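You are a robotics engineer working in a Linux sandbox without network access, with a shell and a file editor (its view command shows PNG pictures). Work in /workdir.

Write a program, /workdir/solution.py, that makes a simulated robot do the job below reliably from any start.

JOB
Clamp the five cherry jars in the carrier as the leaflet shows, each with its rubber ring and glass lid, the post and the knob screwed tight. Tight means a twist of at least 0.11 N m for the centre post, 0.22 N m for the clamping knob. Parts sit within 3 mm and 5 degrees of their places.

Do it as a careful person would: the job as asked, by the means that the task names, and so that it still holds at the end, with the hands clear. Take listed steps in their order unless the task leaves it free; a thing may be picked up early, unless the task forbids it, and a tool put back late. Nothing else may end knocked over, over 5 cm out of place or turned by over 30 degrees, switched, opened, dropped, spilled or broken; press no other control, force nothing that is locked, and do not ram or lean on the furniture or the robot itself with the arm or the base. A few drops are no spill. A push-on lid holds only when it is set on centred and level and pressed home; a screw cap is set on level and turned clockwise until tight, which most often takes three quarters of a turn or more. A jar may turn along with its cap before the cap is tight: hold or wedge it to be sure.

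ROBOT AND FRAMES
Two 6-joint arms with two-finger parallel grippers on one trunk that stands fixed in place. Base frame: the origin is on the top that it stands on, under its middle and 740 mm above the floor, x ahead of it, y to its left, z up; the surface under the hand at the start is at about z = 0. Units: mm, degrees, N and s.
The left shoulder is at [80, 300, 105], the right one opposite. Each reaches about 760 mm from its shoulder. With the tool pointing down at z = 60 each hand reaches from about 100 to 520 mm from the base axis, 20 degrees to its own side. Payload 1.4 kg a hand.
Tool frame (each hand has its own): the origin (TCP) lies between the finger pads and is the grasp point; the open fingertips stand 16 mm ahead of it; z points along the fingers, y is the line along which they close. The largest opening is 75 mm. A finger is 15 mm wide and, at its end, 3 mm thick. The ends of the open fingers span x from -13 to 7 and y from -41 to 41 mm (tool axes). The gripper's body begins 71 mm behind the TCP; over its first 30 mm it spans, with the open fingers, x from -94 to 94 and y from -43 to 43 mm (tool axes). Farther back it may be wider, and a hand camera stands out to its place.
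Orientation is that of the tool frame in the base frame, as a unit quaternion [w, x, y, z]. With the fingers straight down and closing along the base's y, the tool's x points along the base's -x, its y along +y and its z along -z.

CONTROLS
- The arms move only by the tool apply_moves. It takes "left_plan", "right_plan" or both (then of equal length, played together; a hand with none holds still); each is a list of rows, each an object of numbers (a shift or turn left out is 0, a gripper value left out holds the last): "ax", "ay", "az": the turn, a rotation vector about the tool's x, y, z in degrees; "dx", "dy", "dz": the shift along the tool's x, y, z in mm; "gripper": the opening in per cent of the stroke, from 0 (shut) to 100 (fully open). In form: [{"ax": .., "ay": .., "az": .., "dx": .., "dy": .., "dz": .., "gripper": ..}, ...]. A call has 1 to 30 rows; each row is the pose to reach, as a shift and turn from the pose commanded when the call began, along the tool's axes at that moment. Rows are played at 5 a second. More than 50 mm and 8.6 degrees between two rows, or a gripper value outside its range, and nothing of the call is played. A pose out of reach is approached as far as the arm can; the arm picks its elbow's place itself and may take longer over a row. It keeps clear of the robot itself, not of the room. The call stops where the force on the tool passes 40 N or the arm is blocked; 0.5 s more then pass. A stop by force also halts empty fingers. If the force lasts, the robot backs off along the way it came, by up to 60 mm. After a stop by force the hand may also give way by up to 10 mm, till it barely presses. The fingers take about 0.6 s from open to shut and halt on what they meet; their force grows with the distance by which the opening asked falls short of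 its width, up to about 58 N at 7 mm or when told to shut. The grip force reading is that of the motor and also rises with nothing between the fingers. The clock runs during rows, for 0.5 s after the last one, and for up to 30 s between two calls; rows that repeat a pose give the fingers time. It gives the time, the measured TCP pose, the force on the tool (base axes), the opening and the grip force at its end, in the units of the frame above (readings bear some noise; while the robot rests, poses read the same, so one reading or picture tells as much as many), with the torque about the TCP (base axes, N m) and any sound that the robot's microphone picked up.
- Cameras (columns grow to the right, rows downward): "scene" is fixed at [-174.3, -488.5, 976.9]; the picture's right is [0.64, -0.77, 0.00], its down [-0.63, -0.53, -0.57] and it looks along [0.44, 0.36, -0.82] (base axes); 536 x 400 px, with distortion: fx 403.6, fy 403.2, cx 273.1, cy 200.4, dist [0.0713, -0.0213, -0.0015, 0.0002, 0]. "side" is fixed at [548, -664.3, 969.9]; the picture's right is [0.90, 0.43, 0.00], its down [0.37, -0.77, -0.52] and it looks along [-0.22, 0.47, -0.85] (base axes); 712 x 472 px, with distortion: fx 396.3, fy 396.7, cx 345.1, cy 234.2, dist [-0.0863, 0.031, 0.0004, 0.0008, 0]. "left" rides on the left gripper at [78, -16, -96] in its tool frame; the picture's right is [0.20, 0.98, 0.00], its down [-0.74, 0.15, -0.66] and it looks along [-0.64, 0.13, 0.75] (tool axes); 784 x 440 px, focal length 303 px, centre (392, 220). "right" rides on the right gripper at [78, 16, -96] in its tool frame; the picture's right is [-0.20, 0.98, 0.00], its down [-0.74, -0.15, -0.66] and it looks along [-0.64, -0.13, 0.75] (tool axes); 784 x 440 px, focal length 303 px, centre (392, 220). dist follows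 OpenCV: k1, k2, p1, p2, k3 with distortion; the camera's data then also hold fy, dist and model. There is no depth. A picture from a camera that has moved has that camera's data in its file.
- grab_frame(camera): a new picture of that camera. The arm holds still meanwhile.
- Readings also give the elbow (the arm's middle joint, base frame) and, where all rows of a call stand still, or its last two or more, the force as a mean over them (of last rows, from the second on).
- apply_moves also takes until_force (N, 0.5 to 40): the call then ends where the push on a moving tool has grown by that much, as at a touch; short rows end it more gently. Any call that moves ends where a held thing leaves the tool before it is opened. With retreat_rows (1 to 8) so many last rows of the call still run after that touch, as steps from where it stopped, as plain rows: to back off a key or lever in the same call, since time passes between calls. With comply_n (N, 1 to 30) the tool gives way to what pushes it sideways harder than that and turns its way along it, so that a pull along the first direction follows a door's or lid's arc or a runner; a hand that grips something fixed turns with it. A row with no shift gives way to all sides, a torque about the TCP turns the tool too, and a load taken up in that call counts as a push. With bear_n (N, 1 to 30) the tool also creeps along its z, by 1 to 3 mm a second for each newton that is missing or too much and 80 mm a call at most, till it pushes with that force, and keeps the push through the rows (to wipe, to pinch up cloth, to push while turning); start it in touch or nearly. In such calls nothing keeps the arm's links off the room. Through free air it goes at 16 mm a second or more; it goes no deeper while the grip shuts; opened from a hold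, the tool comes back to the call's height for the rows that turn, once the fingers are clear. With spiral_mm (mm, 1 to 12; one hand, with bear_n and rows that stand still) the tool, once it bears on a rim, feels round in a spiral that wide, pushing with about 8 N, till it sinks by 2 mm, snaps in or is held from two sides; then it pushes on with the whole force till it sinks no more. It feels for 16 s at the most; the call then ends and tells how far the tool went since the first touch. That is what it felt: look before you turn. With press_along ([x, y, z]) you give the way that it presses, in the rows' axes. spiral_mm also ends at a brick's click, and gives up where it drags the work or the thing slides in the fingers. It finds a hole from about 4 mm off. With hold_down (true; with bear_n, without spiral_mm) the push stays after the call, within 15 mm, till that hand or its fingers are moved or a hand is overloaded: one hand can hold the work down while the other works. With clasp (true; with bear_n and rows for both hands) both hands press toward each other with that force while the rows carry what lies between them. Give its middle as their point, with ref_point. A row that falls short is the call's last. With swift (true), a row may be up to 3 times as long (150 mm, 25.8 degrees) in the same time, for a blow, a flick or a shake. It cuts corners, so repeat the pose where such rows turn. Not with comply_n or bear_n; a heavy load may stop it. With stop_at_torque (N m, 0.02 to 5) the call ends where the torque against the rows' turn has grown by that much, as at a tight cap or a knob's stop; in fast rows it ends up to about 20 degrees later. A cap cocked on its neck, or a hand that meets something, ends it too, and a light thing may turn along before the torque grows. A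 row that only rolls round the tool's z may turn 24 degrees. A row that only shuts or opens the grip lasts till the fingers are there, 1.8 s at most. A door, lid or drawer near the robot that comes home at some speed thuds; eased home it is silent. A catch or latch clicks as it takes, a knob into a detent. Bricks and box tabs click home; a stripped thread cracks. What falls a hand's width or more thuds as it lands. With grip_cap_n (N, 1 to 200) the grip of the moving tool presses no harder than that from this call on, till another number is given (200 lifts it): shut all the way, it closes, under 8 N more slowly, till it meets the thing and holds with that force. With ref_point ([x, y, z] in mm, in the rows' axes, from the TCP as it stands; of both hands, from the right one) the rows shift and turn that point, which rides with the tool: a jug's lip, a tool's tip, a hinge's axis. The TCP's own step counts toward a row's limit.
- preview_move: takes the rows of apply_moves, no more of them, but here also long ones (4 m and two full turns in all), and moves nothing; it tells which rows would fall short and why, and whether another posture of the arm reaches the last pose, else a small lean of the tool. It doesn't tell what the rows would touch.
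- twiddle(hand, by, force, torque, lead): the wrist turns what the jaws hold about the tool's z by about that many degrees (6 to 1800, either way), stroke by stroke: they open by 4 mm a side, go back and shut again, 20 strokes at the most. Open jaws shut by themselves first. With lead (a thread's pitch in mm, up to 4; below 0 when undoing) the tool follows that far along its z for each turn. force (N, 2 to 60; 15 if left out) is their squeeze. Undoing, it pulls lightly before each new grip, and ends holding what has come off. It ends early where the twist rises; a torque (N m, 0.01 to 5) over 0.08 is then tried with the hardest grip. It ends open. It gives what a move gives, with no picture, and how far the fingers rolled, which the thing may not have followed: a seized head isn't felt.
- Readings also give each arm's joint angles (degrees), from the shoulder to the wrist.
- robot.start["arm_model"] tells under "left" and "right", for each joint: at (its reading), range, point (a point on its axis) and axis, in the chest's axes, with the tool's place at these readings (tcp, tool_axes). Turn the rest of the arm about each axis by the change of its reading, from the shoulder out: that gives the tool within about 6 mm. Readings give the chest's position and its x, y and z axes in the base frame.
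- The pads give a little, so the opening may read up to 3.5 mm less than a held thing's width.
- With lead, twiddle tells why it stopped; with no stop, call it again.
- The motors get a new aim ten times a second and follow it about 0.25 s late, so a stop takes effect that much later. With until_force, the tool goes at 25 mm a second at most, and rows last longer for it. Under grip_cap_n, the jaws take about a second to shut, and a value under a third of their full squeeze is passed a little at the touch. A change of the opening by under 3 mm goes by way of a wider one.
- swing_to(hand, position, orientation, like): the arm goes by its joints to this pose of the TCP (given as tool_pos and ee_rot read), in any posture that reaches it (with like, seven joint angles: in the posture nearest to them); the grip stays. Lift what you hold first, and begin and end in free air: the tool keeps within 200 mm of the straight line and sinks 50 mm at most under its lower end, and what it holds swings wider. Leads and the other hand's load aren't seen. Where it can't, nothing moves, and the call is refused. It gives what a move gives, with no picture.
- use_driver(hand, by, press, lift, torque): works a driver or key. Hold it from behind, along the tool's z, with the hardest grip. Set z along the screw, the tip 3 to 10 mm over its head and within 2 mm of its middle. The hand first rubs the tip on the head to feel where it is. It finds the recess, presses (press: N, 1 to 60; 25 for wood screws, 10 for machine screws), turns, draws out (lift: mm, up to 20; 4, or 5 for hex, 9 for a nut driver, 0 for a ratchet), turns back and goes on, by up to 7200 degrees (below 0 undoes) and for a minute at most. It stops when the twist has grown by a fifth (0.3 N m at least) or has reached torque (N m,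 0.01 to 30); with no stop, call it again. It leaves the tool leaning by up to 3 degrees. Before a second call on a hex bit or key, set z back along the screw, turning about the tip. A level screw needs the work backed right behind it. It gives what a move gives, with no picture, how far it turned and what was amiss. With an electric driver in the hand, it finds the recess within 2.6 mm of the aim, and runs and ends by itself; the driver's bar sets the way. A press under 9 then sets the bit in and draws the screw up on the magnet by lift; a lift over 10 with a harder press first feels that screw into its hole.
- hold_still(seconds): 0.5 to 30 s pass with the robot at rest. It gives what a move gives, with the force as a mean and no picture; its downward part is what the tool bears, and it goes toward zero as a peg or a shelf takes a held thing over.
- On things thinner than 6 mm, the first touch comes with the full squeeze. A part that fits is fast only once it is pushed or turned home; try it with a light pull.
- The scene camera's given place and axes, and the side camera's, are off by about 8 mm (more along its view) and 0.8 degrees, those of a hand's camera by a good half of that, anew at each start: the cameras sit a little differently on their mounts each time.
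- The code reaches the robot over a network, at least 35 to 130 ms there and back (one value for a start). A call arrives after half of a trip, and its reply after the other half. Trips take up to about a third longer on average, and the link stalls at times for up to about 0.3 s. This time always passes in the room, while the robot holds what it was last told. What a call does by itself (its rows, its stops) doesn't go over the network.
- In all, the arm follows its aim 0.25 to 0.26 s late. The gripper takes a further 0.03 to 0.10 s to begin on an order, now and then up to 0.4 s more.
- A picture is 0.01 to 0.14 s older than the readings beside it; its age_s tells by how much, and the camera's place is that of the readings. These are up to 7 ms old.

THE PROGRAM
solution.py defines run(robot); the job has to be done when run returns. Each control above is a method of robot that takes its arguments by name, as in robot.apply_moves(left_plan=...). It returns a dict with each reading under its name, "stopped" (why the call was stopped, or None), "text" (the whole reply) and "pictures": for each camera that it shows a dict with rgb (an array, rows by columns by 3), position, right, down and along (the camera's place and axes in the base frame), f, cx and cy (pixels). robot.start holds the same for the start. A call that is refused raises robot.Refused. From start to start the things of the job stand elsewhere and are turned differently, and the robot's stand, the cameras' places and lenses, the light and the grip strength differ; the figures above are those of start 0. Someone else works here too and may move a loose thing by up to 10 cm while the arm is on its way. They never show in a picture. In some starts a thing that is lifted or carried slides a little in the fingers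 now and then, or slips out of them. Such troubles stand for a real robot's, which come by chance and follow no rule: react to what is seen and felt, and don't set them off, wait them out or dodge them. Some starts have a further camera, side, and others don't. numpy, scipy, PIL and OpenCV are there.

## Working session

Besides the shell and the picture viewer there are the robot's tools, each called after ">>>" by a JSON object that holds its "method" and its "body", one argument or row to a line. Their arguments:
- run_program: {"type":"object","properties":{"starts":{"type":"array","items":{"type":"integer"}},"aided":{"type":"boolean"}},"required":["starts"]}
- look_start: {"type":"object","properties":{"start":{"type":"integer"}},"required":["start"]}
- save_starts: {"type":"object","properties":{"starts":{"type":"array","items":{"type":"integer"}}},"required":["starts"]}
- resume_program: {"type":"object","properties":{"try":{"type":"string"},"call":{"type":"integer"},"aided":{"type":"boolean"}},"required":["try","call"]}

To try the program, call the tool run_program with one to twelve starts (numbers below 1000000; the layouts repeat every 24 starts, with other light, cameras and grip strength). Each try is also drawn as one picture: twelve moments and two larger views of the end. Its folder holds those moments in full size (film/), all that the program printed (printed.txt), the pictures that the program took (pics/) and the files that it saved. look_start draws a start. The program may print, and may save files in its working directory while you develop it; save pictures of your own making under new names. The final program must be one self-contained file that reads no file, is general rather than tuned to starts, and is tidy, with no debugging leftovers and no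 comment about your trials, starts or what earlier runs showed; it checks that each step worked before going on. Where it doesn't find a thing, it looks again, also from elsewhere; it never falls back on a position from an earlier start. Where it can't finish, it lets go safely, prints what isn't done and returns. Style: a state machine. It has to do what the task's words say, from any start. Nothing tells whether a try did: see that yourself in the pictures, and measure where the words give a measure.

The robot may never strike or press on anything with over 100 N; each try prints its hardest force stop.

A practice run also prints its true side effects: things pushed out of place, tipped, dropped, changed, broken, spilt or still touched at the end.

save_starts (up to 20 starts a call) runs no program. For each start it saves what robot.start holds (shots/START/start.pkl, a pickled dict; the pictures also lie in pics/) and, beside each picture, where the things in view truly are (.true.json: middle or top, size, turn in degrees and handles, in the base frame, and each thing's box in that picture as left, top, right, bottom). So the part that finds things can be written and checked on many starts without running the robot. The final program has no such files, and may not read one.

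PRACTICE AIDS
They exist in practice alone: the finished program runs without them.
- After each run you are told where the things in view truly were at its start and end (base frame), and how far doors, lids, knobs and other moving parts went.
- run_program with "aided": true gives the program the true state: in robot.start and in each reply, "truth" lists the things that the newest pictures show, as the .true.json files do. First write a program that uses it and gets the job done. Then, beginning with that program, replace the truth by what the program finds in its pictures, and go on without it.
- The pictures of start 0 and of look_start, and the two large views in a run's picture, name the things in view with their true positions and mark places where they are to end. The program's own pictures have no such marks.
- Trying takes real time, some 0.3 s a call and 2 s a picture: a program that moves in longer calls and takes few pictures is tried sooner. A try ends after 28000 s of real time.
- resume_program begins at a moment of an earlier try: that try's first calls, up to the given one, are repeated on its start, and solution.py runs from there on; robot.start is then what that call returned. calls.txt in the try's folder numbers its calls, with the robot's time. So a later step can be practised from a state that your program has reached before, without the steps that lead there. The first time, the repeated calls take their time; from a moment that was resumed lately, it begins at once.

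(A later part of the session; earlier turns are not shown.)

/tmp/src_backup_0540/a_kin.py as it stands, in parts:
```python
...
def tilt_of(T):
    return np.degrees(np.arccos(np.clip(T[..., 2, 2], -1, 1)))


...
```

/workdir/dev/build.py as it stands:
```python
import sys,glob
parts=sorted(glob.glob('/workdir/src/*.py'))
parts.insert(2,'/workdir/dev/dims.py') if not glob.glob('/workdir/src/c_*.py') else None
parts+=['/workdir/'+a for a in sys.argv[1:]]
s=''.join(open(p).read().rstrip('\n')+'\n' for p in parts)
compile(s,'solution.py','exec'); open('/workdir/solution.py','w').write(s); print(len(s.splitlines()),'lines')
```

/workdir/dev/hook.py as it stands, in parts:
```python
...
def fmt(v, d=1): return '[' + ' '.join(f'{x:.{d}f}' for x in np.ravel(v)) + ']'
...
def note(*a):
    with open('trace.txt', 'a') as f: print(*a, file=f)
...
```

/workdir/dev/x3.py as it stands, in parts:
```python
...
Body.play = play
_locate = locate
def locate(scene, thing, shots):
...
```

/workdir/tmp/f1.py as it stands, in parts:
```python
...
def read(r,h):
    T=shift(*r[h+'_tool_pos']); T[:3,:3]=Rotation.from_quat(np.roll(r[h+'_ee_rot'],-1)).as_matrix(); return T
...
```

```bash
cd /workdir; python dev/build.py dev/hook.py; (timeout 500 python tmp/p2.py 0 > tmp/p2a.txt 2>&1 &) ; timeout 500 python tmp/m1.py 2>&1 | cut -c1-160 | tail -70; sleep 20; cat tmp/p2a.txt
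```

```text
2474 lines
LOCATE True [310 -51 27]
6 CHOOSE   t=0 cpu=8
7 APPROACH post right at [310 -51 27] pitch 52 -> [304 -48 6] FALLEN tilt 91 t=0 cpu=10
9 GRASP post  t=0 cpu=10
13 CARRY post  t=0 cpu=10
16 SEAT post  t=0 cpu=10
18 RELEASE post  t=0 cpu=10
20 CHECK post  t=0 cpu=10
OFFSET True [0.0 4.7 0.0 0.0] 
20 CHOOSE   t=0 cpu=10
20 STRADDLE post  t=0 cpu=10
23 TIGHTEN post left pitch 0 22..-173 t=0 cpu=11
TROUBLE the post does not get tight
303 RECOVER post  t=0 cpu=12
305 CHOOSE   t=0 cpu=12
305 STRADDLE post  t=0 cpu=12
307 TIGHTEN post left pitch 0 22..-173 t=0 cpu=12
TROUBLE the post does not get tight
587 RECOVER post  t=0 cpu=13
589 CHOOSE   t=0 cpu=13
589 STRADDLE post  t=0 cpu=13
0 RECOVER ring  t=1032 cpu=15
2 CHOOSE   t=0 cpu=15
2 SEARCH ring  t=0 cpu=15
3 CHOOSE   t=0 cpu=15
3 SEARCH ring  t=0 cpu=15
LOCATE True [344 136 61]
5 CHOOSE   t=0 cpu=19
6 APPROACH ring left at [344 136 61] pitch 52 -> [270 70 75] FALLEN tilt 79 t=0 cpu=25
8 GRASP ring  t=0 cpu=25
12 CARRY ring  t=0 cpu=25
15 HOOK ring  t=0 cpu=26
18 RELEASE ring  t=0 cpu=26
20 CHECK ring  t=0 cpu=26
OFFSET True [0.0 0.0 0.0 0.1] 
20 CHOOSE   t=0 cpu=26
20 APPROACH ring left at [469 563 16] pitch 16 -> [324 124 74] t=0 cpu=26
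22 GRASP ring  t=0 cpu=26
26 CARRY ring  t=0 cpu=26
30 HOOK ring  t=0 cpu=27
33 RELEASE ring  t=0 cpu=27
35 CHECK ring  t=0 cpu=27
OFFSET True [0.0 0.0 0.0 0.3] 
35 CHOOSE   t=0 cpu=27
35 APPROACH lid left at [204 -52 -0] pitch 8 -> [212 181 76] t=0 cpu=30
37 GRASP lid  t=0 cpu=30
41 CARRY lid  t=0 cpu=30
44 SEAT lid  t=0 cpu=31
0 RECOVER star  t=1287 cpu=32
2 CHOOSE   t=0 cpu=32
2 SEARCH star  t=0 cpu=32
3 CHOOSE   t=0 cpu=32
3 SEARCH star  t=0 cpu=32
LOCATE False [331 -150 0]
4 CHOOSE   t=0 cpu=36
4 SEARCH star  t=0 cpu=36
LOCATE True [367 -184 12]
6 CHOOSE   t=0 cpu=45
6 SEARCH star  t=0 cpu=45
8 CHOOSE   t=0 cpu=45
8 SEARCH star  t=0 cpu=45
LOCATE True [331 -150 0]
9 CHOOSE   t=0 cpu=46
9 SEARCH star  t=0 cpu=46
10 CHOOSE   t=0 cpu=46
10 SEARCH star  t=0 cpu=46
LOCATE True [331 -150 0]
11 CHOOSE   t=0 cpu=46
11 SEARCH star  t=0 cpu=48
13 CHOOSE   t=0 cpu=48
0 [304 -48] 44s pR0(10) jL0(9) jL0(9) jL16(6) jL0(6) jL52>(3) jR0(9) rL8(8) rL0>(5) rR0(9) rL0(9) rL8(8) rL8(8) lR0(9) lR8(9) lR10(7) lR10(7) lR38(3) sR8(9) wR8(9) kR8(8)
```

```bash
cd /workdir; (timeout 500 python tmp/p2.py 1 > tmp/p2b.txt 2>&1 &) ; sleep 330; cat tmp/p2a.txt tmp/p2b.txt
```

```text
0 [304 -48] 44s pR0(10) jL0(9) jL0(9) jL16(6) jL0(6) jL52>(3) jR0(9) rL8(8) rL0>(5) rR0(9) rL0(9) rL8(8) rL8(8) lR0(9) lR8(9) lR10(7) lR10(7) lR38(3) sR8(9) wR8(9) kR8(8)
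2 [256 -144] 36s pR10(8) jR8(9) jR10(8) jR16(6) jL0(6) jL10(6) rR24(6) rL16(7) rL24(6) rL24>(4) rR0(9) rL24(6) lR8(9) lR0(9) lR8(9) lR8(8) lR38(3) sR16(8) wR20(3) kR16(8)
4 [327 -0] 35s pR16(8) jL8(8) jL0(8) jR0(9) jL0(9) jL0(8) rL0(7) rL8(8) rL0(7) rL8(8) rL8(8) lR16(8) lL0(8) lR10(8) lR8(8) lR0(8) sR24(6) wR16(8) kR16(8)
6 [256 272] 35s pR45(4) jL20(5) jL0(9) jL0(9) jL10(8) jL45>(4) jL0(9) rL0(8) rL0(8) rL8(8) rL10(6) rL31>(4) rL0(9) lL0(8) lL0(9) lL0(8) lL16(7) lL16(7) sL24(7) wL16(8) kL8(8)
8 [327 151] 34s pR20(7) jL0(9) jL0(9) jL0(9) jL10(7) jL38>(4) jL0(9) rL0(9) rL0(9) rL8(8) rL8(8) rL10(6) lL0(9) lL8(9) lL8(8) lR0>(5) lL0(9) lR10(6) sR31(5) wL16(8) kL16(8)
10 [328 -151] 43s pR10(7) jR0(9) jR0(9) jL8>(5) jR0(9) jL10(6) jL10(5) rR0(8) rL16(7) rR10(6) rL16>(5) rR0(9) rL16(7) lR0(9) lR0(9) lR0(9) lR0(9) lR8(7) sR8(9) wR8(9) kR8(9)
12 [210 -67] 31s pR16(8) jL0(9) jL8(9) jL0(6) jL16(8) jL8(7) rL8(8) rL0(6) rL8(8) rL8(8) rL10(5) lR0(9) lR0(9) lR8(9) lR0(9) lR0(8) sR8(9) wR8(9) kR8(9)
14 [275 -306] 33s pR52(3) jR0(9) jR0(9) jR10(8) jR16(7) jR52>(2) jR0(8) rR8(8) rR8(8) rR16(7) rR24(6) rL16>(4) rR0(9) lR8(8) lR0(8) lR8(9) lR8(9) lR10(6) sR24(7) wR8(8) kR16(8)
16 [327 50] 36s pR10(8) jL0(9) jL0(9) jL0(9) jL0(9) jL0(8) rL0(9) rL0(9) rL0(9) rL8(8) rL0(8) lL0(9) lL8(9) lR16(7) lR8(7) lR20(5) sR16(7) wR16(7) kL10(8)
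18 [174 -129] 38s pR10(9) jR16(8) jR0(9) jL0(9) jL0(7) jL45>(3) jR0(9) rR16(7) rR16(6) rL0(9) rL16(7) rL8(8) lR0(9) lR0(9) lR0(9) lR0(9) lR0(8) sR8(9) wR8(9) kR8(9)
20 [260 135] 37s pR16(8) jL0(9) jL0(9) jL0(9) jL10(8) jL45>(3) jL0(9) rL0(9) rL0(9) rL0(9) rL0(9) rL16(7) lL0(9) lL10(8) lR10(8) lL8(6) lR38>(3) lL0(9) sR24(7) wL8(9) kL8(9)
1 [243 159] 36s pR24(7) jL0(9) jL0(9) jL0(8) jL8(8) jL38>(4) jL0(9) rL0(9) rL0(9) rL0(9) rL0(9) rL8(8) lL0(8) lL0(9) lR10(8) lR24(6) lR10>(5) lL0(9) sR24(6) wL8(9) kL16(8)
3 [200 -98] 43s pR0(10) jR0(9) jL0(9) jR10(8) jL0(9) jL24(5) rR0(9) rL8(8) rR10(7) rL0(9) rL8(8) lR0(9) lR0(9) lR0(9) lR0(9) lR31(4) sR8(9) wR8(8) kR16(8)
5 [323 -58] 48s pR0(9) jL0(9) jR0(9) jR20(6) jL0(7) jL0(5) rL8(8) rR16(7) rL0(9) rL8(8) rL24>(4) rR0(8) lR8(9) lR8(8) lR0(9) lR0(9) lR0(8) sR8(8) wR10(8) kR16(8)
7 [308 21] 33s pR8(9) jL0(9) jL10(8) jL8(8) jL31(5) jL52>(1) jL0(8) rL8(8) rL0(8) rL8(8) rL8(8) rL8(8) lL8(8) lR16(7) lR0(8) lR0(8) lR0(7) sR16(8) wL16(8) kR16(8)
9 [328 50] 34s pR0(9) jL0(9) jL0(9) jL0(8) jL8(9) jL0(8) rL0(9) rL0(9) rL0(8) rL0(8) rL0(8) lR0(8) lL8(8) lR10(8) lR8(7) lR24(6) sR16(8) wR16(8) kR16(7)
11 [267 31] 42s pR0(10) jL0(9) jR8(8) jL8(9) jL0(9) jL0(7) rL0(9) rL0(8) rL0(9) rL0(8) rL0(8) lR8(8) lR8(8) lR16(8) lR0(8) lL24(2) sR16(8) wR16(8) kR16(8)
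13 [259 -276] 43s pR38(5) jR10(7) jR0(9) jR0(9) jL0>(5) jR0(9) jL38>(4) jR0(9) rR0(9) rR8(8) rR0(9) rR16(6) rL0>(4) rR10(8) lR0(8) lR0(9) lR0(9) lR0(9) lR0(9) sR16(8) wR8(9) kR8(8)
15 [327 -50] 44s pR10(9) jR0(9) jL0(9) jL10(6) jL16(8) jL8>(4) jR0(9) rL16(7) rR8(7) rL8(7) rL16(7) rL24>(4) rR0(9) lR0(9) lR8(9) lR8(8) lR0(8) lR10(7) sR8(9) wR10(9) kR8(9)
```

```bash
cd /workdir; pkill -f tmp/p2.py; cat >> dev/hook.py <<'EOF'
_locate0 = locate
def locate(scene, thing, shots):
    ok = _locate0(scene, thing, shots)
    note('LOCATE', thing.kind, len(shots), ok, fmt(thing.at, 0), f'tilt {tilt_of(thing.pose):.0f}', 'fallen' if thing.fallen else 'flat')
    return ok
EOF
python - <<'EOF'
s=open('/workdir/dev/x3.py').read()
a=s.index('_locate = locate'); b=s.index('STOP = ')
open('/workdir/dev/x3.py','w').write(s[:a]+s[b:])
EOF
python dev/build.py dev/hook.py; df -h /workdir | tail -1; du -sh runs
```

```text
2479 lines
/dev/vda        252G   20G   62G  25% /
19G	runs
```

>>> {"method": "run_program", "body": {
  "starts": [110,114,119,96,101,107,108,113,115,116,117,118],
  "aided": true
}}

```text
start 110: the program ran to its end; ended at 1537 s after 824 calls; force stops 0; side effects: none; picture: runs/027_start110/film.png
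truly, at the start (base frame, mm): jar carrier middle [277.0, -303.0, 11.0], turned 178.0 degrees; cherry jar middle [199.0, -44.0, 38.0], turned 74.0 degrees; rubber ring middle [466.0, 102.0, 18.0], turned -175.0 degrees; glass lid middle [29.0, -661.0, 7.0], turned 43.0 degrees; cherry jar middle [368.0, 36.0, 38.0], turned -130.0 degrees; rubber ring middle [473.0, 22.0, 18.0], turned -175.0 degrees; glass lid middle [318.0, -738.0, 7.0], turned -165.0 degrees; cherry jar middle [618.0, -33.0, 38.0], turned -90.0 degrees; rubber ring middle [480.0, -57.0, 18.0], turned -175.0 degrees; glass lid middle [288.0, -620.0, 7.0], turned 88.0 degrees; cherry jar middle [294.0, -81.0, 38.0], turned -96.0 degrees; rubber ring middle [487.0, -137.0, 18.0], turned -175.0 degrees; glass lid middle [419.0, -475.0, 7.0], turned -156.0 degrees; cherry jar middle [225.0, 73.0, 38.0], turned -41.0 degrees; rubber ring middle [494.0, -217.0, 18.0], turned -175.0 degrees; glass lid middle [92.0, -478.0, 7.0], turned 109.0 degrees
truly, at the end (base frame, mm): jar carrier middle [277.0, -304.0, 11.0], turned 178.0 degrees; cherry jar middle [214.0, -320.0, 45.0], turned 155.0 degrees; rubber ring middle [343.0, -328.0, 75.0], turned -20.0 degrees; glass lid middle [213.0, -321.0, 83.0], turned 159.0 degrees; cherry jar middle [239.0, -250.0, 46.0], turned -85.0 degrees; rubber ring middle [322.0, -247.0, 75.0], turned 54.0 degrees; glass lid middle [318.0, -251.0, 83.0], turned -56.0 degrees; cherry jar middle [318.0, -251.0, 46.0], turned 99.0 degrees; rubber ring middle [273.0, -375.0, 75.0], turned -93.0 degrees; glass lid middle [338.0, -327.0, 83.0], turned 77.0 degrees; cherry jar middle [338.0, -327.0, 46.0], turned -109.0 degrees; rubber ring middle [236.0, -245.0, 75.0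], turned 126.0 degrees; glass lid middle [240.0, -249.0, 83.0], turned 90.0 degrees; cherry jar middle [273.0, -370.0, 45.0], turned 47.0 degrees; rubber ring middle [209.0, -321.0, 75.0], turned -163.0 degrees; glass lid middle [274.0, -368.0, 83.0], turned 124.0 degrees
Trouble in the step 'grasp': the jar is not where it was
Trouble in the step 'grasp': the fingers missed the ring

start 114: the program ran to its end; ended at 1459 s after 756 calls; force stops 0; side effects: none; picture: runs/027_start114/film.png
truly, at the start (base frame, mm): jar carrier middle [174.0, -127.0, 11.0], turned -95.0 degrees; cherry jar middle [157.0, 113.0, 38.0], turned -136.0 degrees; rubber ring middle [470.0, 281.0, 18.0], turned 178.0 degrees; glass lid middle [450.0, -192.0, 7.0], turned 37.0 degrees; cherry jar middle [184.0, 240.0, 38.0], turned 122.0 degrees; rubber ring middle [468.0, 201.0, 18.0], turned 178.0 degrees; glass lid middle [215.0, -336.0, 7.0], turned -81.0 degrees; cherry jar middle [289.0, 191.0, 38.0], turned 64.0 degrees; rubber ring middle [466.0, 121.0, 18.0], turned 178.0 degrees; glass lid middle [244.0, -669.0, 7.0], turned 67.0 degrees; cherry jar middle [358.0, 32.0, 38.0], turned -161.0 degrees; rubber ring middle [464.0, 41.0, 18.0], turned 178.0 degrees; glass lid middle [305.0, -467.0, 7.0], turned 87.0 degrees; cherry jar middle [621.0, 189.0, 38.0], turned 123.0 degrees; rubber ring middle [462.0, -39.0, 18.0], turned 178.0 degrees; glass lid middle [326.0, -298.0, 7.0], turned -75.0 degrees
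truly, at the end (base frame, mm): jar carrier middle [174.0, -127.0, 11.0], turned -95.0 degrees; cherry jar middle [118.0, -162.0, 45.0], turned -137.0 degrees; rubber ring middle [120.0, -80.0, 75.0], turned 137.0 degrees; glass lid middle [124.0, -82.0, 83.0], turned 62.0 degrees; cherry jar middle [238.0, -133.0, 46.0], turned 109.0 degrees; rubber ring middle [244.0, -134.0, 75.0], turned -3.0 degrees; glass lid middle [199.0, -67.0, 83.0], turned -42.0 degrees; cherry jar middle [199.0, -66.0, 46.0], turned 80.0 degrees; rubber ring middle [200.0, -62.0, 75.0], turned 67.0 degrees; glass lid middle [239.0, -132.0, 83.0], turned -125.0 degrees; cherry jar middle [188.0, -191.0, 45.0], turned -123.0 degrees; rubber ring middle [190.0, -196.0, 75.0], turned -77.0 degrees; glass lid middle [118.0, -161.0, 83.0], turned -113.0 degrees; cherry jar middle [124.0, -82.0, 46.0], turned -85.0 degrees; rubber ring middle [113.0, -164.0, 75.0], turned -150.0 degrees; glass lid middle [189.0, -191.0, 83.0], turned 151.0 degrees

start 119: the program ran to its end; ended at 1552 s after 803 calls; force stops 0; side effects: none; picture: runs/027_start119/film.png
truly, at the start (base frame, mm): jar carrier middle [321.0, -42.0, 11.0], turned -89.0 degrees; cherry jar middle [145.0, -57.0, 38.0], turned 90.0 degrees; rubber ring middle [516.0, 355.0, 18.0], turned 178.0 degrees; glass lid middle [236.0, -217.0, 7.0], turned 146.0 degrees; cherry jar middle [285.0, 182.0, 38.0], turned -133.0 degrees; rubber ring middle [513.0, 275.0, 18.0], turned 178.0 degrees; glass lid middle [394.0, -592.0, 7.0], turned 59.0 degrees; cherry jar middle [186.0, 125.0, 38.0], turned 11.0 degrees; rubber ring middle [510.0, 195.0, 18.0], turned 178.0 degrees; glass lid middle [468.0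, -496.0, 7.0], turned -80.0 degrees; cherry jar middle [655.0, 358.0, 38.0], turned 104.0 degrees; rubber ring middle [507.0, 115.0, 18.0], turned 178.0 degrees; glass lid middle [334.0, -251.0, 7.0], turned 102.0 degrees; cherry jar middle [235.0, 303.0, 38.0], turned 30.0 degrees; rubber ring middle [503.0, 35.0, 18.0], turned 178.0 degrees; glass lid middle [182.0, -466.0, 7.0], turned -57.0 degrees
truly, at the end (base frame, mm): jar carrier middle [321.0, -42.0, 11.0], turned -89.0 degrees; cherry jar middle [269.0, -82.0, 45.0], turned -146.0 degrees; rubber ring middle [343.0, -107.0, 75.0], turned -70.0 degrees; glass lid middle [386.0, -41.0, 83.0], turned -177.0 degrees; cherry jar middle [266.0, -5.0, 46.0], turned -176.0 degrees; rubber ring middle [266.0, -85.0, 75.0], turned -144.0 degrees; glass lid middle [341.0, -104.0, 83.0], turned -69.0 degrees; cherry jar middle [341.0, 21.0, 46.0], turned -176.0 degrees; rubber ring middle [262.0, -3.0, 75.0], turned 147.0 degrees; glass lid middle [266.0, -4.0, 83.0], turned -7.0 degrees; cherry jar middle [342.0, -104.0, 45.0], turned -162.0 degrees; rubber ring middle [343.0, 25.0, 75.0], turned 72.0 degrees; glass lid middle [340.0, 21.0, 83.0], turned -178.0 degrees; cherry jar middle [386.0, -42.0, 46.0], turned -43.0 degrees; rubber ring middle [391.0, -41.0, 75.0], turned 1.0 degrees; glass lid middle [269.0, -81.0, 83.0], turned 174.0 degrees
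Trouble in the step 'grasp': the fingers missed the ring

start 96: the program ran to its end; ended at 1580 s after 815 calls; force stops 0; side effects: none; picture: runs/027_start96/film.png
truly, at the start (base frame, mm): jar carrier middle [302.0, -48.0, 11.0], turned -80.0 degrees; cherry jar middle [366.0, 282.0, 38.0], turned 0.0 degrees; rubber ring middle [513.0, 394.0, 18.0], turned 176.0 degrees; glass lid middle [184.0, -499.0, 7.0], turned 73.0 degrees; cherry jar middle [248.0, 194.0, 38.0], turned 130.0 degrees; rubber ring middle [507.0, 314.0, 18.0], turned 176.0 degrees; glass lid middle [162.0, -372.0, 7.0], turned -24.0 degrees; cherry jar middle [692.0, 243.0, 38.0], turned -174.0 degrees; rubber ring middle [501.0, 234.0, 18.0], turned 176.0 degrees; glass lid middle [648.0, -426.0, 7.0], turned 36.0 degrees; cherry jar middle [180.0, 327.0, 38.0], turned -131.0 degrees; rubber ring middle [496.0, 154.0, 18.0], turned 176.0 degrees; glass lid middle [150.0, -226.0, 7.0], turned 71.0 degrees; cherry jar middle [196.0, 428.0, 38.0], turned 43.0 degrees; rubber ring middle [490.0, 75.0, 18.0], turned 176.0 degrees; glass lid middle [275.0, -353.0, 7.0], turned -73.0 degrees
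truly, at the end (base frame, mm): jar carrier middle [302.0, -48.0, 11.0], turned -81.0 degrees; cherry jar middle [255.0, -95.0, 45.0], turned 90.0 degrees; rubber ring middle [239.0, -17.0, 75.0], turned 155.0 degrees; glass lid middle [255.0, -94.0, 83.0], turned 106.0 degrees; cherry jar middle [367.0, -39.0, 46.0], turned -155.0 degrees; rubber ring middle [252.0, -98.0, 75.0], turned -135.0 degrees; glass lid middle [244.0, -19.0, 83.0], turned -152.0 degrees; cherry jar middle [243.0, -19.0, 46.0], turned 152.0 degrees; rubber ring middle [372.0, -39.0, 75.0], turned 8.0 degrees; glass lid middle [330.0, -106.0, 83.0], turned 73.0 degrees; cherry jar middle [310.0, 17.0, 46.0], turned -136.0 degrees; rubber ring middle [311.0, 23.0, 75.0], turned 83.0 degrees; glass lid middle [310.0, 18.0, 83.0], turned -143.0 degrees; cherry jar middle [331.0, -106.0, 45.0], turned 18.0 degrees; rubber ring middle [333.0, -111.0, 75.0], turned -63.0 degrees; glass lid middle [367.0, -38.0, 83.0], turned -92.0 degrees
Trouble in the step 'carry': there is no clear way
Trouble in the step 'carry': there is no clear way
Trouble in the step 'grasp': the lid is not where it was

start 101: the program ran to its end; ended at 1535 s after 809 calls; force stops 0; side effects: none; picture: runs/027_start101/film.png
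truly, at the start (base frame, mm): jar carrier middle [321.0, -56.0, 11.0], turned -90.0 degrees; cherry jar middle [27.0, 147.0, 38.0], turned -101.0 degrees; rubber ring middle [463.0, 269.0, 18.0], turned -173.0 degrees; glass lid middle [259.0, -547.0, 7.0], turned 46.0 degrees; cherry jar middle [300.0, 261.0, 38.0], turned -177.0 degrees; rubber ring middle [473.0, 190.0, 18.0], turned -173.0 degrees; glass lid middle [239.0, -294.0, 7.0], turned 79.0 degrees; cherry jar middle [205.0, 320.0, 38.0], turned 179.0 degrees; rubber ring middle [483.0, 110.0, 18.0], turned -173.0 degrees; glass lid middle [247.0, -211.0, 7.0], turned 176.0 degrees; cherry jar middle [334.0, 116.0, 38.0], turned -145.0 degrees; rubber ring middle [492.0, 31.0, 18.0], turned -173.0 degrees; glass lid middle [217.0, -382.0, 7.0], turned 124.0 degrees; cherry jar middle [112.0, 57.0, 38.0], turned -63.0 degrees; rubber ring middle [502.0, -49.0, 18.0], turned -173.0 degrees; glass lid middle [332.0, -350.0, 7.0], turned -51.0 degrees
truly, at the end (base frame, mm): jar carrier middle [321.0, -57.0, 11.0], turned -90.0 degrees; cherry jar middle [269.0, -19.0, 46.0], turned 74.0 degrees; rubber ring middle [265.0, -99.0, 75.0], turned -145.0 degrees; glass lid middle [340.0, 4.0, 83.0], turned 176.0 degrees; cherry jar middle [268.0, -96.0, 45.0], turned 10.0 degrees; rubber ring middle [265.0, -17.0, 75.0], turned 144.0 degrees; glass lid middle [268.0, -19.0, 83.0], turned -58.0 degrees; cherry jar middle [340.0, 5.0, 46.0], turned -159.0 degrees; rubber ring middle [342.0, 10.0, 75.0], turned 72.0 degrees; glass lid middle [342.0, -118.0, 83.0], turned 155.0 degrees; cherry jar middle [342.0, -118.0, 45.0], turned -28.0 degrees; rubber ring middle [391.0, -55.0, 75.0], turned 0.0 degrees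; glass lid middle [269.0, -96.0, 83.0], turned -114.0 degrees; cherry jar middle [387.0, -56.0, 46.0], turned -101.0 degrees; rubber ring middle [344.0, -124.0, 75.0], turned -71.0 degrees; glass lid middle [387.0, -56.0, 83.0], turned -47.0 degrees
Trouble in the step 'grasp': stopped in row 5 (right hand): the held thing left the tool; the commanded pose is now the measured one

start 107: the program ran to its end; ended at 1415 s after 734 calls; force stops 0; side effects: none; picture: runs/027_start107/film.png
truly, at the start (base frame, mm): jar carrier middle [267.0, 32.0, 11.0], turned -88.0 degrees; cherry jar middle [160.0, -133.0, 38.0], turned -61.0 degrees; rubber ring middle [428.0, 394.0, 18.0], turned 179.0 degrees; glass lid middle [273.0, -152.0, 7.0], turned 53.0 degrees; cherry jar middle [87.0, 163.0, 38.0], turned -38.0 degrees; rubber ring middle [427.0, 314.0, 18.0], turned 179.0 degrees; glass lid middle [366.0, -230.0, 7.0], turned 16.0 degrees; cherry jar middle [305.0, 303.0, 38.0], turned -46.0 degrees; rubber ring middle [426.0, 234.0, 18.0], turned 179.0 degrees; glass lid middle [370.0, -494.0, 7.0], turned -178.0 degrees; cherry jar middle [337.0, 498.0, 38.0], turned -64.0 degrees; rubber ring middle [425.0, 154.0, 18.0], turned 179.0 degrees; glass lid middle [182.0, -466.0, 7.0], turned -130.0 degrees; cherry jar middle [211.0, 239.0, 38.0], turned -150.0 degrees; rubber ring middle [423.0, 74.0, 18.0], turned 179.0 degrees; glass lid middle [44.0, -159.0, 7.0], turned -147.0 degrees
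truly, at the end (base frame, mm): jar carrier middle [267.0, 32.0, 11.0], turned -88.0 degrees; cherry jar middle [285.0, 96.0, 46.0], turned -2.0 degrees; rubber ring middle [210.0, 72.0, 75.0], turned 146.0 degrees; glass lid middle [213.0, 69.0, 83.0], turned -89.0 degrees; cherry jar middle [215.0, -8.0, 45.0], turned -130.0 degrees; rubber ring middle [292.0, -37.0, 75.0], turned -70.0 degrees; glass lid middle [290.0, -32.0, 83.0], turned 97.0 degrees; cherry jar middle [332.0, 34.0, 46.0], turned -37.0 degrees; rubber ring middle [287.0, 100.0, 75.0], turned 74.0 degrees; glass lid middle [285.0, 96.0, 83.0], turned -61.0 degrees; cherry jar middle [290.0, -31.0, 46.0], turned 176.0 degrees; rubber ring middle [212.0, -11.0, 75.0], turned -142.0 degrees; glass lid middle [333.0, 33.0, 83.0], turned -13.0 degrees; cherry jar middle [213.0, 69.0, 45.0], turned 32.0 degrees; rubber ring middle [337.0, 34.0, 75.0], turned 3.0 degrees; glass lid middle [215.0, -9.0, 83.0], turned -160.0 degrees

start 108: the program ran to its end; ended at 1380 s after 716 calls; force stops 0; side effects: none; picture: runs/027_start108/film.png
truly, at the start (base frame, mm): jar carrier middle [207.0, -68.0, 11.0], turned -100.0 degrees; cherry jar middle [223.0, 125.0, 38.0], turned -12.0 degrees; rubber ring middle [474.0, 394.0, 18.0], turned -178.0 degrees; glass lid middle [353.0, -452.0, 7.0], turned 7.0 degrees; cherry jar middle [381.0, 205.0, 38.0], turned 37.0 degrees; rubber ring middle [478.0, 314.0, 18.0], turned -178.0 degrees; glass lid middle [253.0, -368.0, 7.0], turned 60.0 degrees; cherry jar middle [260.0, 368.0, 38.0], turned -125.0 degrees; rubber ring middle [481.0, 234.0, 18.0], turned -178.0 degrees; glass lid middle [175.0, -518.0, 7.0], turned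 -150.0 degrees; cherry jar middle [281.0, 240.0, 38.0], turned 56.0 degrees; rubber ring middle [484.0, 154.0, 18.0], turned -178.0 degrees; glass lid middle [492.0, -69.0, 7.0], turned 63.0 degrees; cherry jar middle [358.0, 399.0, 38.0], turned -174.0 degrees; rubber ring middle [487.0, 74.0, 18.0], turned -178.0 degrees; glass lid middle [337.0, -545.0, 7.0], turned 34.0 degrees
truly, at the end (base frame, mm): jar carrier middle [207.0, -69.0, 11.0], turned -100.0 degrees; cherry jar middle [238.0, -10.0, 46.0], turned 151.0 degrees; rubber ring middle [219.0, -139.0, 75.0], turned -82.0 degrees; glass lid middle [161.0, -23.0, 83.0], turned -96.0 degrees; cherry jar middle [218.0, -134.0, 45.0], turned -45.0 degrees; rubber ring middle [144.0, -99.0, 75.0], turned -155.0 degrees; glass lid middle [148.0, -97.0, 83.0], turned -94.0 degrees; cherry jar middle [161.0, -22.0, 46.0], turned 36.0 degrees; rubber ring middle [157.0, -19.0, 75.0], turned 134.0 degrees; glass lid middle [218.0, -133.0, 83.0], turned -59.0 degrees; cherry jar middle [149.0, -97.0, 45.0], turned -27.0 degrees; rubber ring middle [240.0, -5.0, 75.0], turned 63.0 degrees; glass lid middle [273.0, -78.0, 83.0], turned -84.0 degrees; cherry jar middle [273.0, -79.0, 46.0], turned 122.0 degrees; rubber ring middle [278.0, -80.0, 75.0], turned -10.0 degrees; glass lid middle [237.0, -10.0, 83.0], turned 176.0 degrees

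start 113: the program ran to its end; ended at 1672 s after 948 calls; force stops 0; side effects: none; picture: runs/027_start113/film.png
truly, at the start (base frame, mm): jar carrier middle [325.0, 50.0, 11.0], turned -90.0 degrees; cherry jar middle [187.0, 238.0, 38.0], turned 96.0 degrees; rubber ring middle [480.0, 460.0, 18.0], turned -179.0 degrees; glass lid middle [269.0, -161.0, 7.0], turned -89.0 degrees; cherry jar middle [258.0, 512.0, 38.0], turned -149.0 degrees; rubber ring middle [481.0, 380.0, 18.0], turned -179.0 degrees; glass lid middle [129.0, 88.0, 7.0], turned 175.0 degrees; cherry jar middle [607.0, 477.0, 38.0], turned -156.0 degrees; rubber ring middle [482.0, 300.0, 18.0], turned -179.0 degrees; glass lid middle [69.0, -134.0, 7.0], turned 83.0 degrees; cherry jar middle [338.0, 266.0, 38.0], turned -6.0 degrees; rubber ring middle [483.0, 220.0, 18.0], turned -179.0 degrees; glass lid middle [497.0, 21.0, 7.0], turned -143.0 degrees; cherry jar middle [274.0, 373.0, 38.0], turned 54.0 degrees; rubber ring middle [484.0, 140.0, 18.0], turned -179.0 degrees; glass lid middle [358.0, -382.0, 7.0], turned 36.0 degrees
truly, at the end (base frame, mm): jar carrier middle [325.0, 50.0, 11.0], turned -90.0 degrees; cherry jar middle [273.0, 12.0, 46.0], turned -55.0 degrees; rubber ring middle [269.0, 10.0, 75.0], turned -144.0 degrees; glass lid middle [271.0, 88.0, 83.0], turned 149.0 degrees; cherry jar middle [270.0, 89.0, 46.0], turned -98.0 degrees; rubber ring middle [266.0, 91.0, 75.0], turned 144.0 degrees; glass lid middle [391.0, 50.0, 83.0], turned -99.0 degrees; cherry jar middle [344.0, 112.0, 46.0], turned -41.0 degrees; rubber ring middle [346.0, 117.0, 75.0], turned 72.0 degrees; glass lid middle [273.0, 12.0, 83.0], turned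 -10.0 degrees; cherry jar middle [392.0, 49.0, 46.0], turned 152.0 degrees; rubber ring middle [346.0, -17.0, 75.0], turned -72.0 degrees; glass lid middle [345.0, 112.0, 83.0], turned -150.0 degrees; cherry jar middle [344.0, -12.0, 46.0], turned -62.0 degrees; rubber ring middle [396.0, 48.0, 75.0], turned 0.0 degrees; glass lid middle [343.0, -12.0, 83.0], turned 137.0 degrees
Trouble in the step 'grasp': the hand does not get to the ring
Trouble in the step 'grasp': the hand does not get to the ring
Trouble in the step 'grasp': the hand does not get to the ring
Trouble in the step 'grasp': the hand does not get to the ring
Trouble in the step 'tighten': the fingers missed the knob
Trouble in the step 'tighten': the fingers missed the knob
Trouble in the step 'tighten': the fingers missed the knob
Not done: knob

start 115: the program ran to its end; ended at 1467 s after 754 calls; force stops 0; side effects: none; picture: runs/027_start115/film.png
truly, at the start (base frame, mm): jar carrier middle [325.0, 150.0, 11.0], turned -90.0 degrees; cherry jar middle [352.0, 547.0, 38.0], turned 151.0 degrees; rubber ring middle [479.0, 545.0, 18.0], turned 180.0 degrees; glass lid middle [147.0, 157.0, 7.0], turned 99.0 degrees; cherry jar middle [266.0, 353.0, 38.0], turned 89.0 degrees; rubber ring middle [479.0, 465.0, 18.0], turned 180.0 degrees; glass lid middle [242.0, -182.0, 7.0], turned -50.0 degrees; cherry jar middle [80.0, 468.0, 38.0], turned -61.0 degrees; rubber ring middle [478.0, 385.0, 18.0], turned 180.0 degrees; glass lid middle [603.0, -231.0, 7.0], turned 176.0 degrees; cherry jar middle [574.0, 432.0, 38.0], turned -33.0 degrees; rubber ring middle [477.0, 305.0, 18.0], turned 180.0 degrees; glass lid middle [261.0, -308.0, 7.0], turned -104.0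 degrees; cherry jar middle [373.0, 365.0, 38.0], turned -67.0 degrees; rubber ring middle [477.0, 225.0, 18.0], turned 180.0 degrees; glass lid middle [307.0, -43.0, 7.0], turned 150.0 degrees
truly, at the end (base frame, mm): jar carrier middle [325.0, 150.0, 11.0], turned -90.0 degrees; cherry jar middle [345.0, 87.0, 45.0], turned -123.0 degrees; rubber ring middle [397.0, 149.0, 75.0], turned 0.0 degrees; glass lid middle [392.0, 150.0, 83.0], turned -160.0 degrees; cherry jar middle [272.0, 189.0, 46.0], turned 168.0 degrees; rubber ring middle [347.0, 83.0, 75.0], turned -72.0 degrees; glass lid middle [346.0, 211.0, 83.0], turned -25.0 degrees; cherry jar middle [345.0, 212.0, 46.0], turned -101.0 degrees; rubber ring middle [347.0, 216.0, 75.0], turned 72.0 degrees; glass lid middle [272.0, 112.0, 83.0], turned -155.0 degrees; cherry jar middle [272.0, 112.0, 45.0], turned -112.0 degrees; rubber ring middle [268.0, 109.0, 75.0], turned -144.0 degrees; glass lid middle [345.0, 88.0, 83.0], turned 48.0 degrees; cherry jar middle [391.0, 150.0, 46.0], turned -139.0 degrees; rubber ring middle [269.0, 192.0, 75.0], turned 143.0 degrees; glass lid middle [273.0, 190.0, 83.0], turned -95.0 degrees
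Trouble in the step 'carry': there is no clear way
Trouble in the step 'carry': there is no clear way

start 116: the program ran to its end; ended at 1376 s after 735 calls; force stops 0; side effects: none; picture: runs/027_start116/film.png
truly, at the start (base frame, mm): jar carrier middle [258.0, 135.0, 11.0], turned -171.0 degrees; cherry jar middle [238.0, 379.0, 38.0], turned -82.0 degrees; rubber ring middle [464.0, 564.0, 18.0], turned 177.0 degrees; glass lid middle [203.0, -53.0, 7.0], turned -50.0 degrees; rubber ring middle [460.0, 484.0, 18.0], turned 177.0 degrees; glass lid middle [631.0, -178.0, 7.0], turned -42.0 degrees; cherry jar middle [345.0, 326.0, 38.0], turned 31.0 degrees; rubber ring middle [456.0, 404.0, 18.0], turned 177.0 degrees; glass lid middle [278.0, -169.0, 7.0], turned -143.0 degrees; cherry jar middle [373.0, 620.0, 38.0], turned 77.0 degrees; rubber ring middle [453.0, 324.0, 18.0], turned 177.0 degrees; glass lid middle [285.0, -284.0, 7.0], turned 143.0 degrees; cherry jar middle [361.0, 419.0, 38.0], turned 82.0 degrees; rubber ring middle [449.0, 244.0, 18.0], turned 177.0 degrees; glass lid middle [38.0, -118.0, 7.0], turned -59.0 degrees; clamping star middle [470.0, -123.0, 12.0], turned -87.0 degrees
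truly, at the end (base frame, mm): jar carrier middle [258.0, 135.0, 11.0], turned -171.0 degrees; cherry jar middle [211.0, 182.0, 45.0], turned -99.0 degrees; rubber ring middle [327.0, 123.0, 75.0], turned -12.0 degrees; glass lid middle [211.0, 181.0, 83.0], turned -59.0 degrees; cherry jar middle [200.0, 106.0, 45.0], turned 94.0 degrees; rubber ring middle [269.0, 66.0, 75.0], turned -81.0 degrees; glass lid middle [288.0, 194.0, 83.0], turned 21.0 degrees; cherry jar middle [323.0, 125.0, 46.0], turned 49.0 degrees; rubber ring middle [292.0, 198.0, 75.0], turned 64.0 degrees; glass lid middle [200.0, 105.0, 83.0], turned -109.0 degrees; cherry jar middle [268.0, 71.0, 46.0], turned 141.0 degrees; rubber ring middle [196.0, 103.0, 75.0], turned -153.0 degrees; glass lid middle [268.0, 71.0, 83.0], turned 98.0 degrees; cherry jar middle [289.0, 193.0, 46.0], turned 15.0 degrees; rubber ring middle [208.0, 185.0, 75.0], turned 135.0 degrees; glass lid middle [322.0, 124.0, 83.0], turned -47.0 degrees
Trouble in the step 'grasp': the lid is not where it was

start 117: the program ran to its end; ended at 1457 s after 791 calls; force stops 0; side effects: none; picture: runs/027_start117/film.png
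truly, at the start (base frame, mm): jar carrier middle [297.0, 53.0, 11.0], turned -90.0 degrees; cherry jar middle [275.0, 275.0, 38.0], turned 98.0 degrees; rubber ring middle [448.0, 457.0, 18.0], turned -175.0 degrees; glass lid middle [349.0, -310.0, 7.0], turned 151.0 degrees; cherry jar middle [362.0, 259.0, 38.0], turned -10.0 degrees; rubber ring middle [456.0, 377.0, 18.0], turned -175.0 degrees; glass lid middle [173.0, -387.0, 7.0], turned -74.0 degrees; cherry jar middle [174.0, 304.0, 38.0], turned -169.0 degrees; rubber ring middle [463.0, 297.0, 18.0], turned -175.0 degrees; glass lid middle [237.0, -490.0, 7.0], turned 62.0 degrees; cherry jar middle [580.0, 434.0, 38.0], turned 173.0 degrees; rubber ring middle [471.0, 218.0, 18.0], turned -175.0 degrees; glass lid middle [271.0, -176.0, 7.0], turned 58.0 degrees; cherry jar middle [244.0, 446.0, 38.0], turned -81.0 degrees; rubber ring middle [478.0, 138.0, 18.0], turned -175.0 degrees; glass lid middle [152.0, -174.0, 7.0], turned -64.0 degrees
truly, at the end (base frame, mm): jar carrier middle [297.0, 53.0, 11.0], turned -91.0 degrees; cherry jar middle [318.0, 115.0, 46.0], turned 162.0 degrees; rubber ring middle [240.0, 13.0, 75.0], turned -144.0 degrees; glass lid middle [362.0, 50.0, 83.0], turned -167.0 degrees; cherry jar middle [362.0, 51.0, 46.0], turned 40.0 degrees; rubber ring middle [240.0, 95.0, 75.0], turned 143.0 degrees; glass lid middle [319.0, 115.0, 83.0], turned -125.0 degrees; cherry jar middle [318.0, -9.0, 45.0], turned 31.0 degrees; rubber ring middle [320.0, 118.0, 75.0], turned 70.0 degrees; glass lid middle [243.0, 92.0, 83.0], turned 25.0 degrees; cherry jar middle [244.0, 16.0, 45.0], turned 79.0 degrees; rubber ring middle [320.0, -14.0, 75.0], turned -73.0 degrees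; glass lid middle [317.0, -9.0, 83.0], turned 50.0 degrees; cherry jar middle [243.0, 93.0, 46.0], turned 48.0 degrees; rubber ring middle [367.0, 50.0, 75.0], turned -1.0 degrees; glass lid middle [243.0, 16.0, 83.0], turned -43.0 degrees

start 118: the program ran to its end; ended at 1446 s after 718 calls; force stops 0; side effects: none; picture: runs/027_start118/film.png
truly, at the start (base frame, mm): jar carrier middle [233.0, 29.0, 11.0], turned 80.0 degrees; cherry jar middle [340.0, 519.0, 38.0], turned 74.0 degrees; rubber ring middle [434.0, 475.0, 18.0], turned -170.0 degrees; glass lid middle [308.0, -332.0, 7.0], turned 150.0 degrees; cherry jar middle [203.0, 378.0, 38.0], turned -47.0 degrees; rubber ring middle [448.0, 396.0, 18.0], turned -170.0 degrees; glass lid middle [428.0, 52.0, 7.0], turned 118.0 degrees; cherry jar middle [115.0, 420.0, 38.0], turned -17.0 degrees; rubber ring middle [463.0, 318.0, 18.0], turned -170.0 degrees; glass lid middle [611.0, -306.0, 7.0], turned 1.0 degrees; cherry jar middle [324.0, 229.0, 38.0], turned -2.0 degrees; rubber ring middle [477.0, 239.0, 18.0], turned -170.0 degrees; glass lid middle [179.0, -136.0, 7.0], turned 178.0 degrees; cherry jar middle [207.0, 203.0, 38.0], turned -148.0 degrees; rubber ring middle [491.0, 160.0, 18.0], turned -170.0 degrees; glass lid middle [261.0, -232.0, 7.0], turned 28.0 degrees
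truly, at the end (base frame, mm): jar carrier middle [233.0, 29.0, 11.0], turned 81.0 degrees; cherry jar middle [203.0, -29.0, 45.0], turned 122.0 degrees; rubber ring middle [202.0, -33.0, 75.0], turned -117.0 degrees; glass lid middle [278.0, -19.0, 83.0], turned 61.0 degrees; cherry jar middle [292.0, 58.0, 46.0], turned 24.0 degrees; rubber ring middle [163.0, 40.0, 75.0], turned 171.0 degrees; glass lid middle [225.0, 93.0, 83.0], turned 9.0 degrees; cherry jar middle [224.0, 94.0, 46.0], turned 18.0 degrees; rubber ring middle [224.0, 98.0, 75.0], turned 99.0 degrees; glass lid middle [292.0, 58.0, 83.0], turned 28.0 degrees; cherry jar middle [279.0, -18.0, 46.0], turned -55.0 degrees; rubber ring middle [297.0, 59.0, 75.0], turned 27.0 degrees; glass lid middle [202.0, -28.0, 83.0], turned 140.0 degrees; cherry jar middle [167.0, 40.0, 45.0], turned 116.0 degrees; rubber ring middle [283.0, -22.0, 75.0], turned -46.0 degrees; glass lid middle [168.0, 39.0, 83.0], turned -96.0 degrees
```

```bash
cd /workdir; for r in runs/027_*; do echo == $r; grep -E "TROUBLE|LOCATE" $r/trace.txt | cut -c1-150; done; grep -nE "^[0-9]+ (APPROACH|STRADDLE) (knob|washer)" runs/027_start113/trace.txt
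```

```text
== runs/027_start101
TROUBLE stopped in row 5 (right hand): the held thing left the tool; the commanded pose is now the measured one
LOCATE washer 3 True [82 -77 0] tilt 0 flat
== runs/027_start107
== runs/027_start108
== runs/027_start110
TROUBLE the jar is not where it was
TROUBLE the fingers missed the ring
== runs/027_start113
TROUBLE the hand does not get to the ring
TROUBLE the hand does not get to the ring
TROUBLE the hand does not get to the ring
TROUBLE the hand does not get to the ring
TROUBLE the fingers missed the knob
TROUBLE the fingers missed the knob
TROUBLE the fingers missed the knob
TROUBLE the fingers missed the knob
TROUBLE the fingers missed the knob
TROUBLE the fingers missed the knob
TROUBLE the fingers missed the knob
TROUBLE the fingers missed the knob
TROUBLE the fingers missed the knob
TROUBLE the fingers missed the knob
TROUBLE the fingers missed the knob
TROUBLE the fingers missed the knob
TROUBLE the fingers missed the knob
TROUBLE the fingers missed the knob
TROUBLE the fingers missed the knob
TROUBLE the fingers missed the knob
TROUBLE the fingers missed the knob
TROUBLE the fingers missed the knob
TROUBLE the fingers missed the knob
TROUBLE the fingers missed the knob
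TROUBLE the fingers missed the knob
TROUBLE the fingers missed the knob
TROUBLE the fingers missed the knob
== runs/027_start114
== runs/027_start115
TROUBLE there is no clear way
TROUBLE there is no clear way
== runs/027_start116
TROUBLE the lid is not where it was
== runs/027_start117
== runs/027_start118
== runs/027_start119
TROUBLE the fingers missed the ring
== runs/027_start96
TROUBLE there is no clear way
TROUBLE there is no clear way
TROUBLE the lid is not where it was
804:667 APPROACH washer right at [140 -266 0] pitch 35 -> [326 48 112] t=1229 cpu=265
845:700 APPROACH knob right at [566 -350 -0] pitch 16 -> [326 48 122] t=1281 cpu=275
883:730 STRADDLE knob  t=1320 cpu=281
904:746 STRADDLE knob  t=1355 cpu=283
918:755 STRADDLE knob  t=1369 cpu=285
933:765 STRADDLE knob  t=1384 cpu=287
947:774 STRADDLE knob  t=1398 cpu=288
961:783 STRADDLE knob  t=1412 cpu=290
975:792 STRADDLE knob  t=1426 cpu=291
989:801 STRADDLE knob  t=1440 cpu=293
1003:810 STRADDLE knob  t=1454 cpu=294
1017:819 STRADDLE knob  t=1468 cpu=296
1032:829 STRADDLE knob  t=1484 cpu=298
1046:838 STRADDLE knob  t=1497 cpu=299
1060:847 STRADDLE knob  t=1512 cpu=301
1075:857 STRADDLE knob  t=1528 cpu=303
1089:866 STRADDLE knob  t=1542 cpu=305
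1103:875 STRADDLE knob  t=1556 cpu=306
1117:884 STRADDLE knob  t=1570 cpu=308
1131:893 STRADDLE knob  t=1583 cpu=310
1145:902 STRADDLE knob  t=1597 cpu=311
1159:911 STRADDLE knob  t=1611 cpu=313
1173:920 STRADDLE knob  t=1625 cpu=315
1187:929 STRADDLE knob  t=1639 cpu=317
1201:938 STRADDLE knob  t=1653 cpu=319
```

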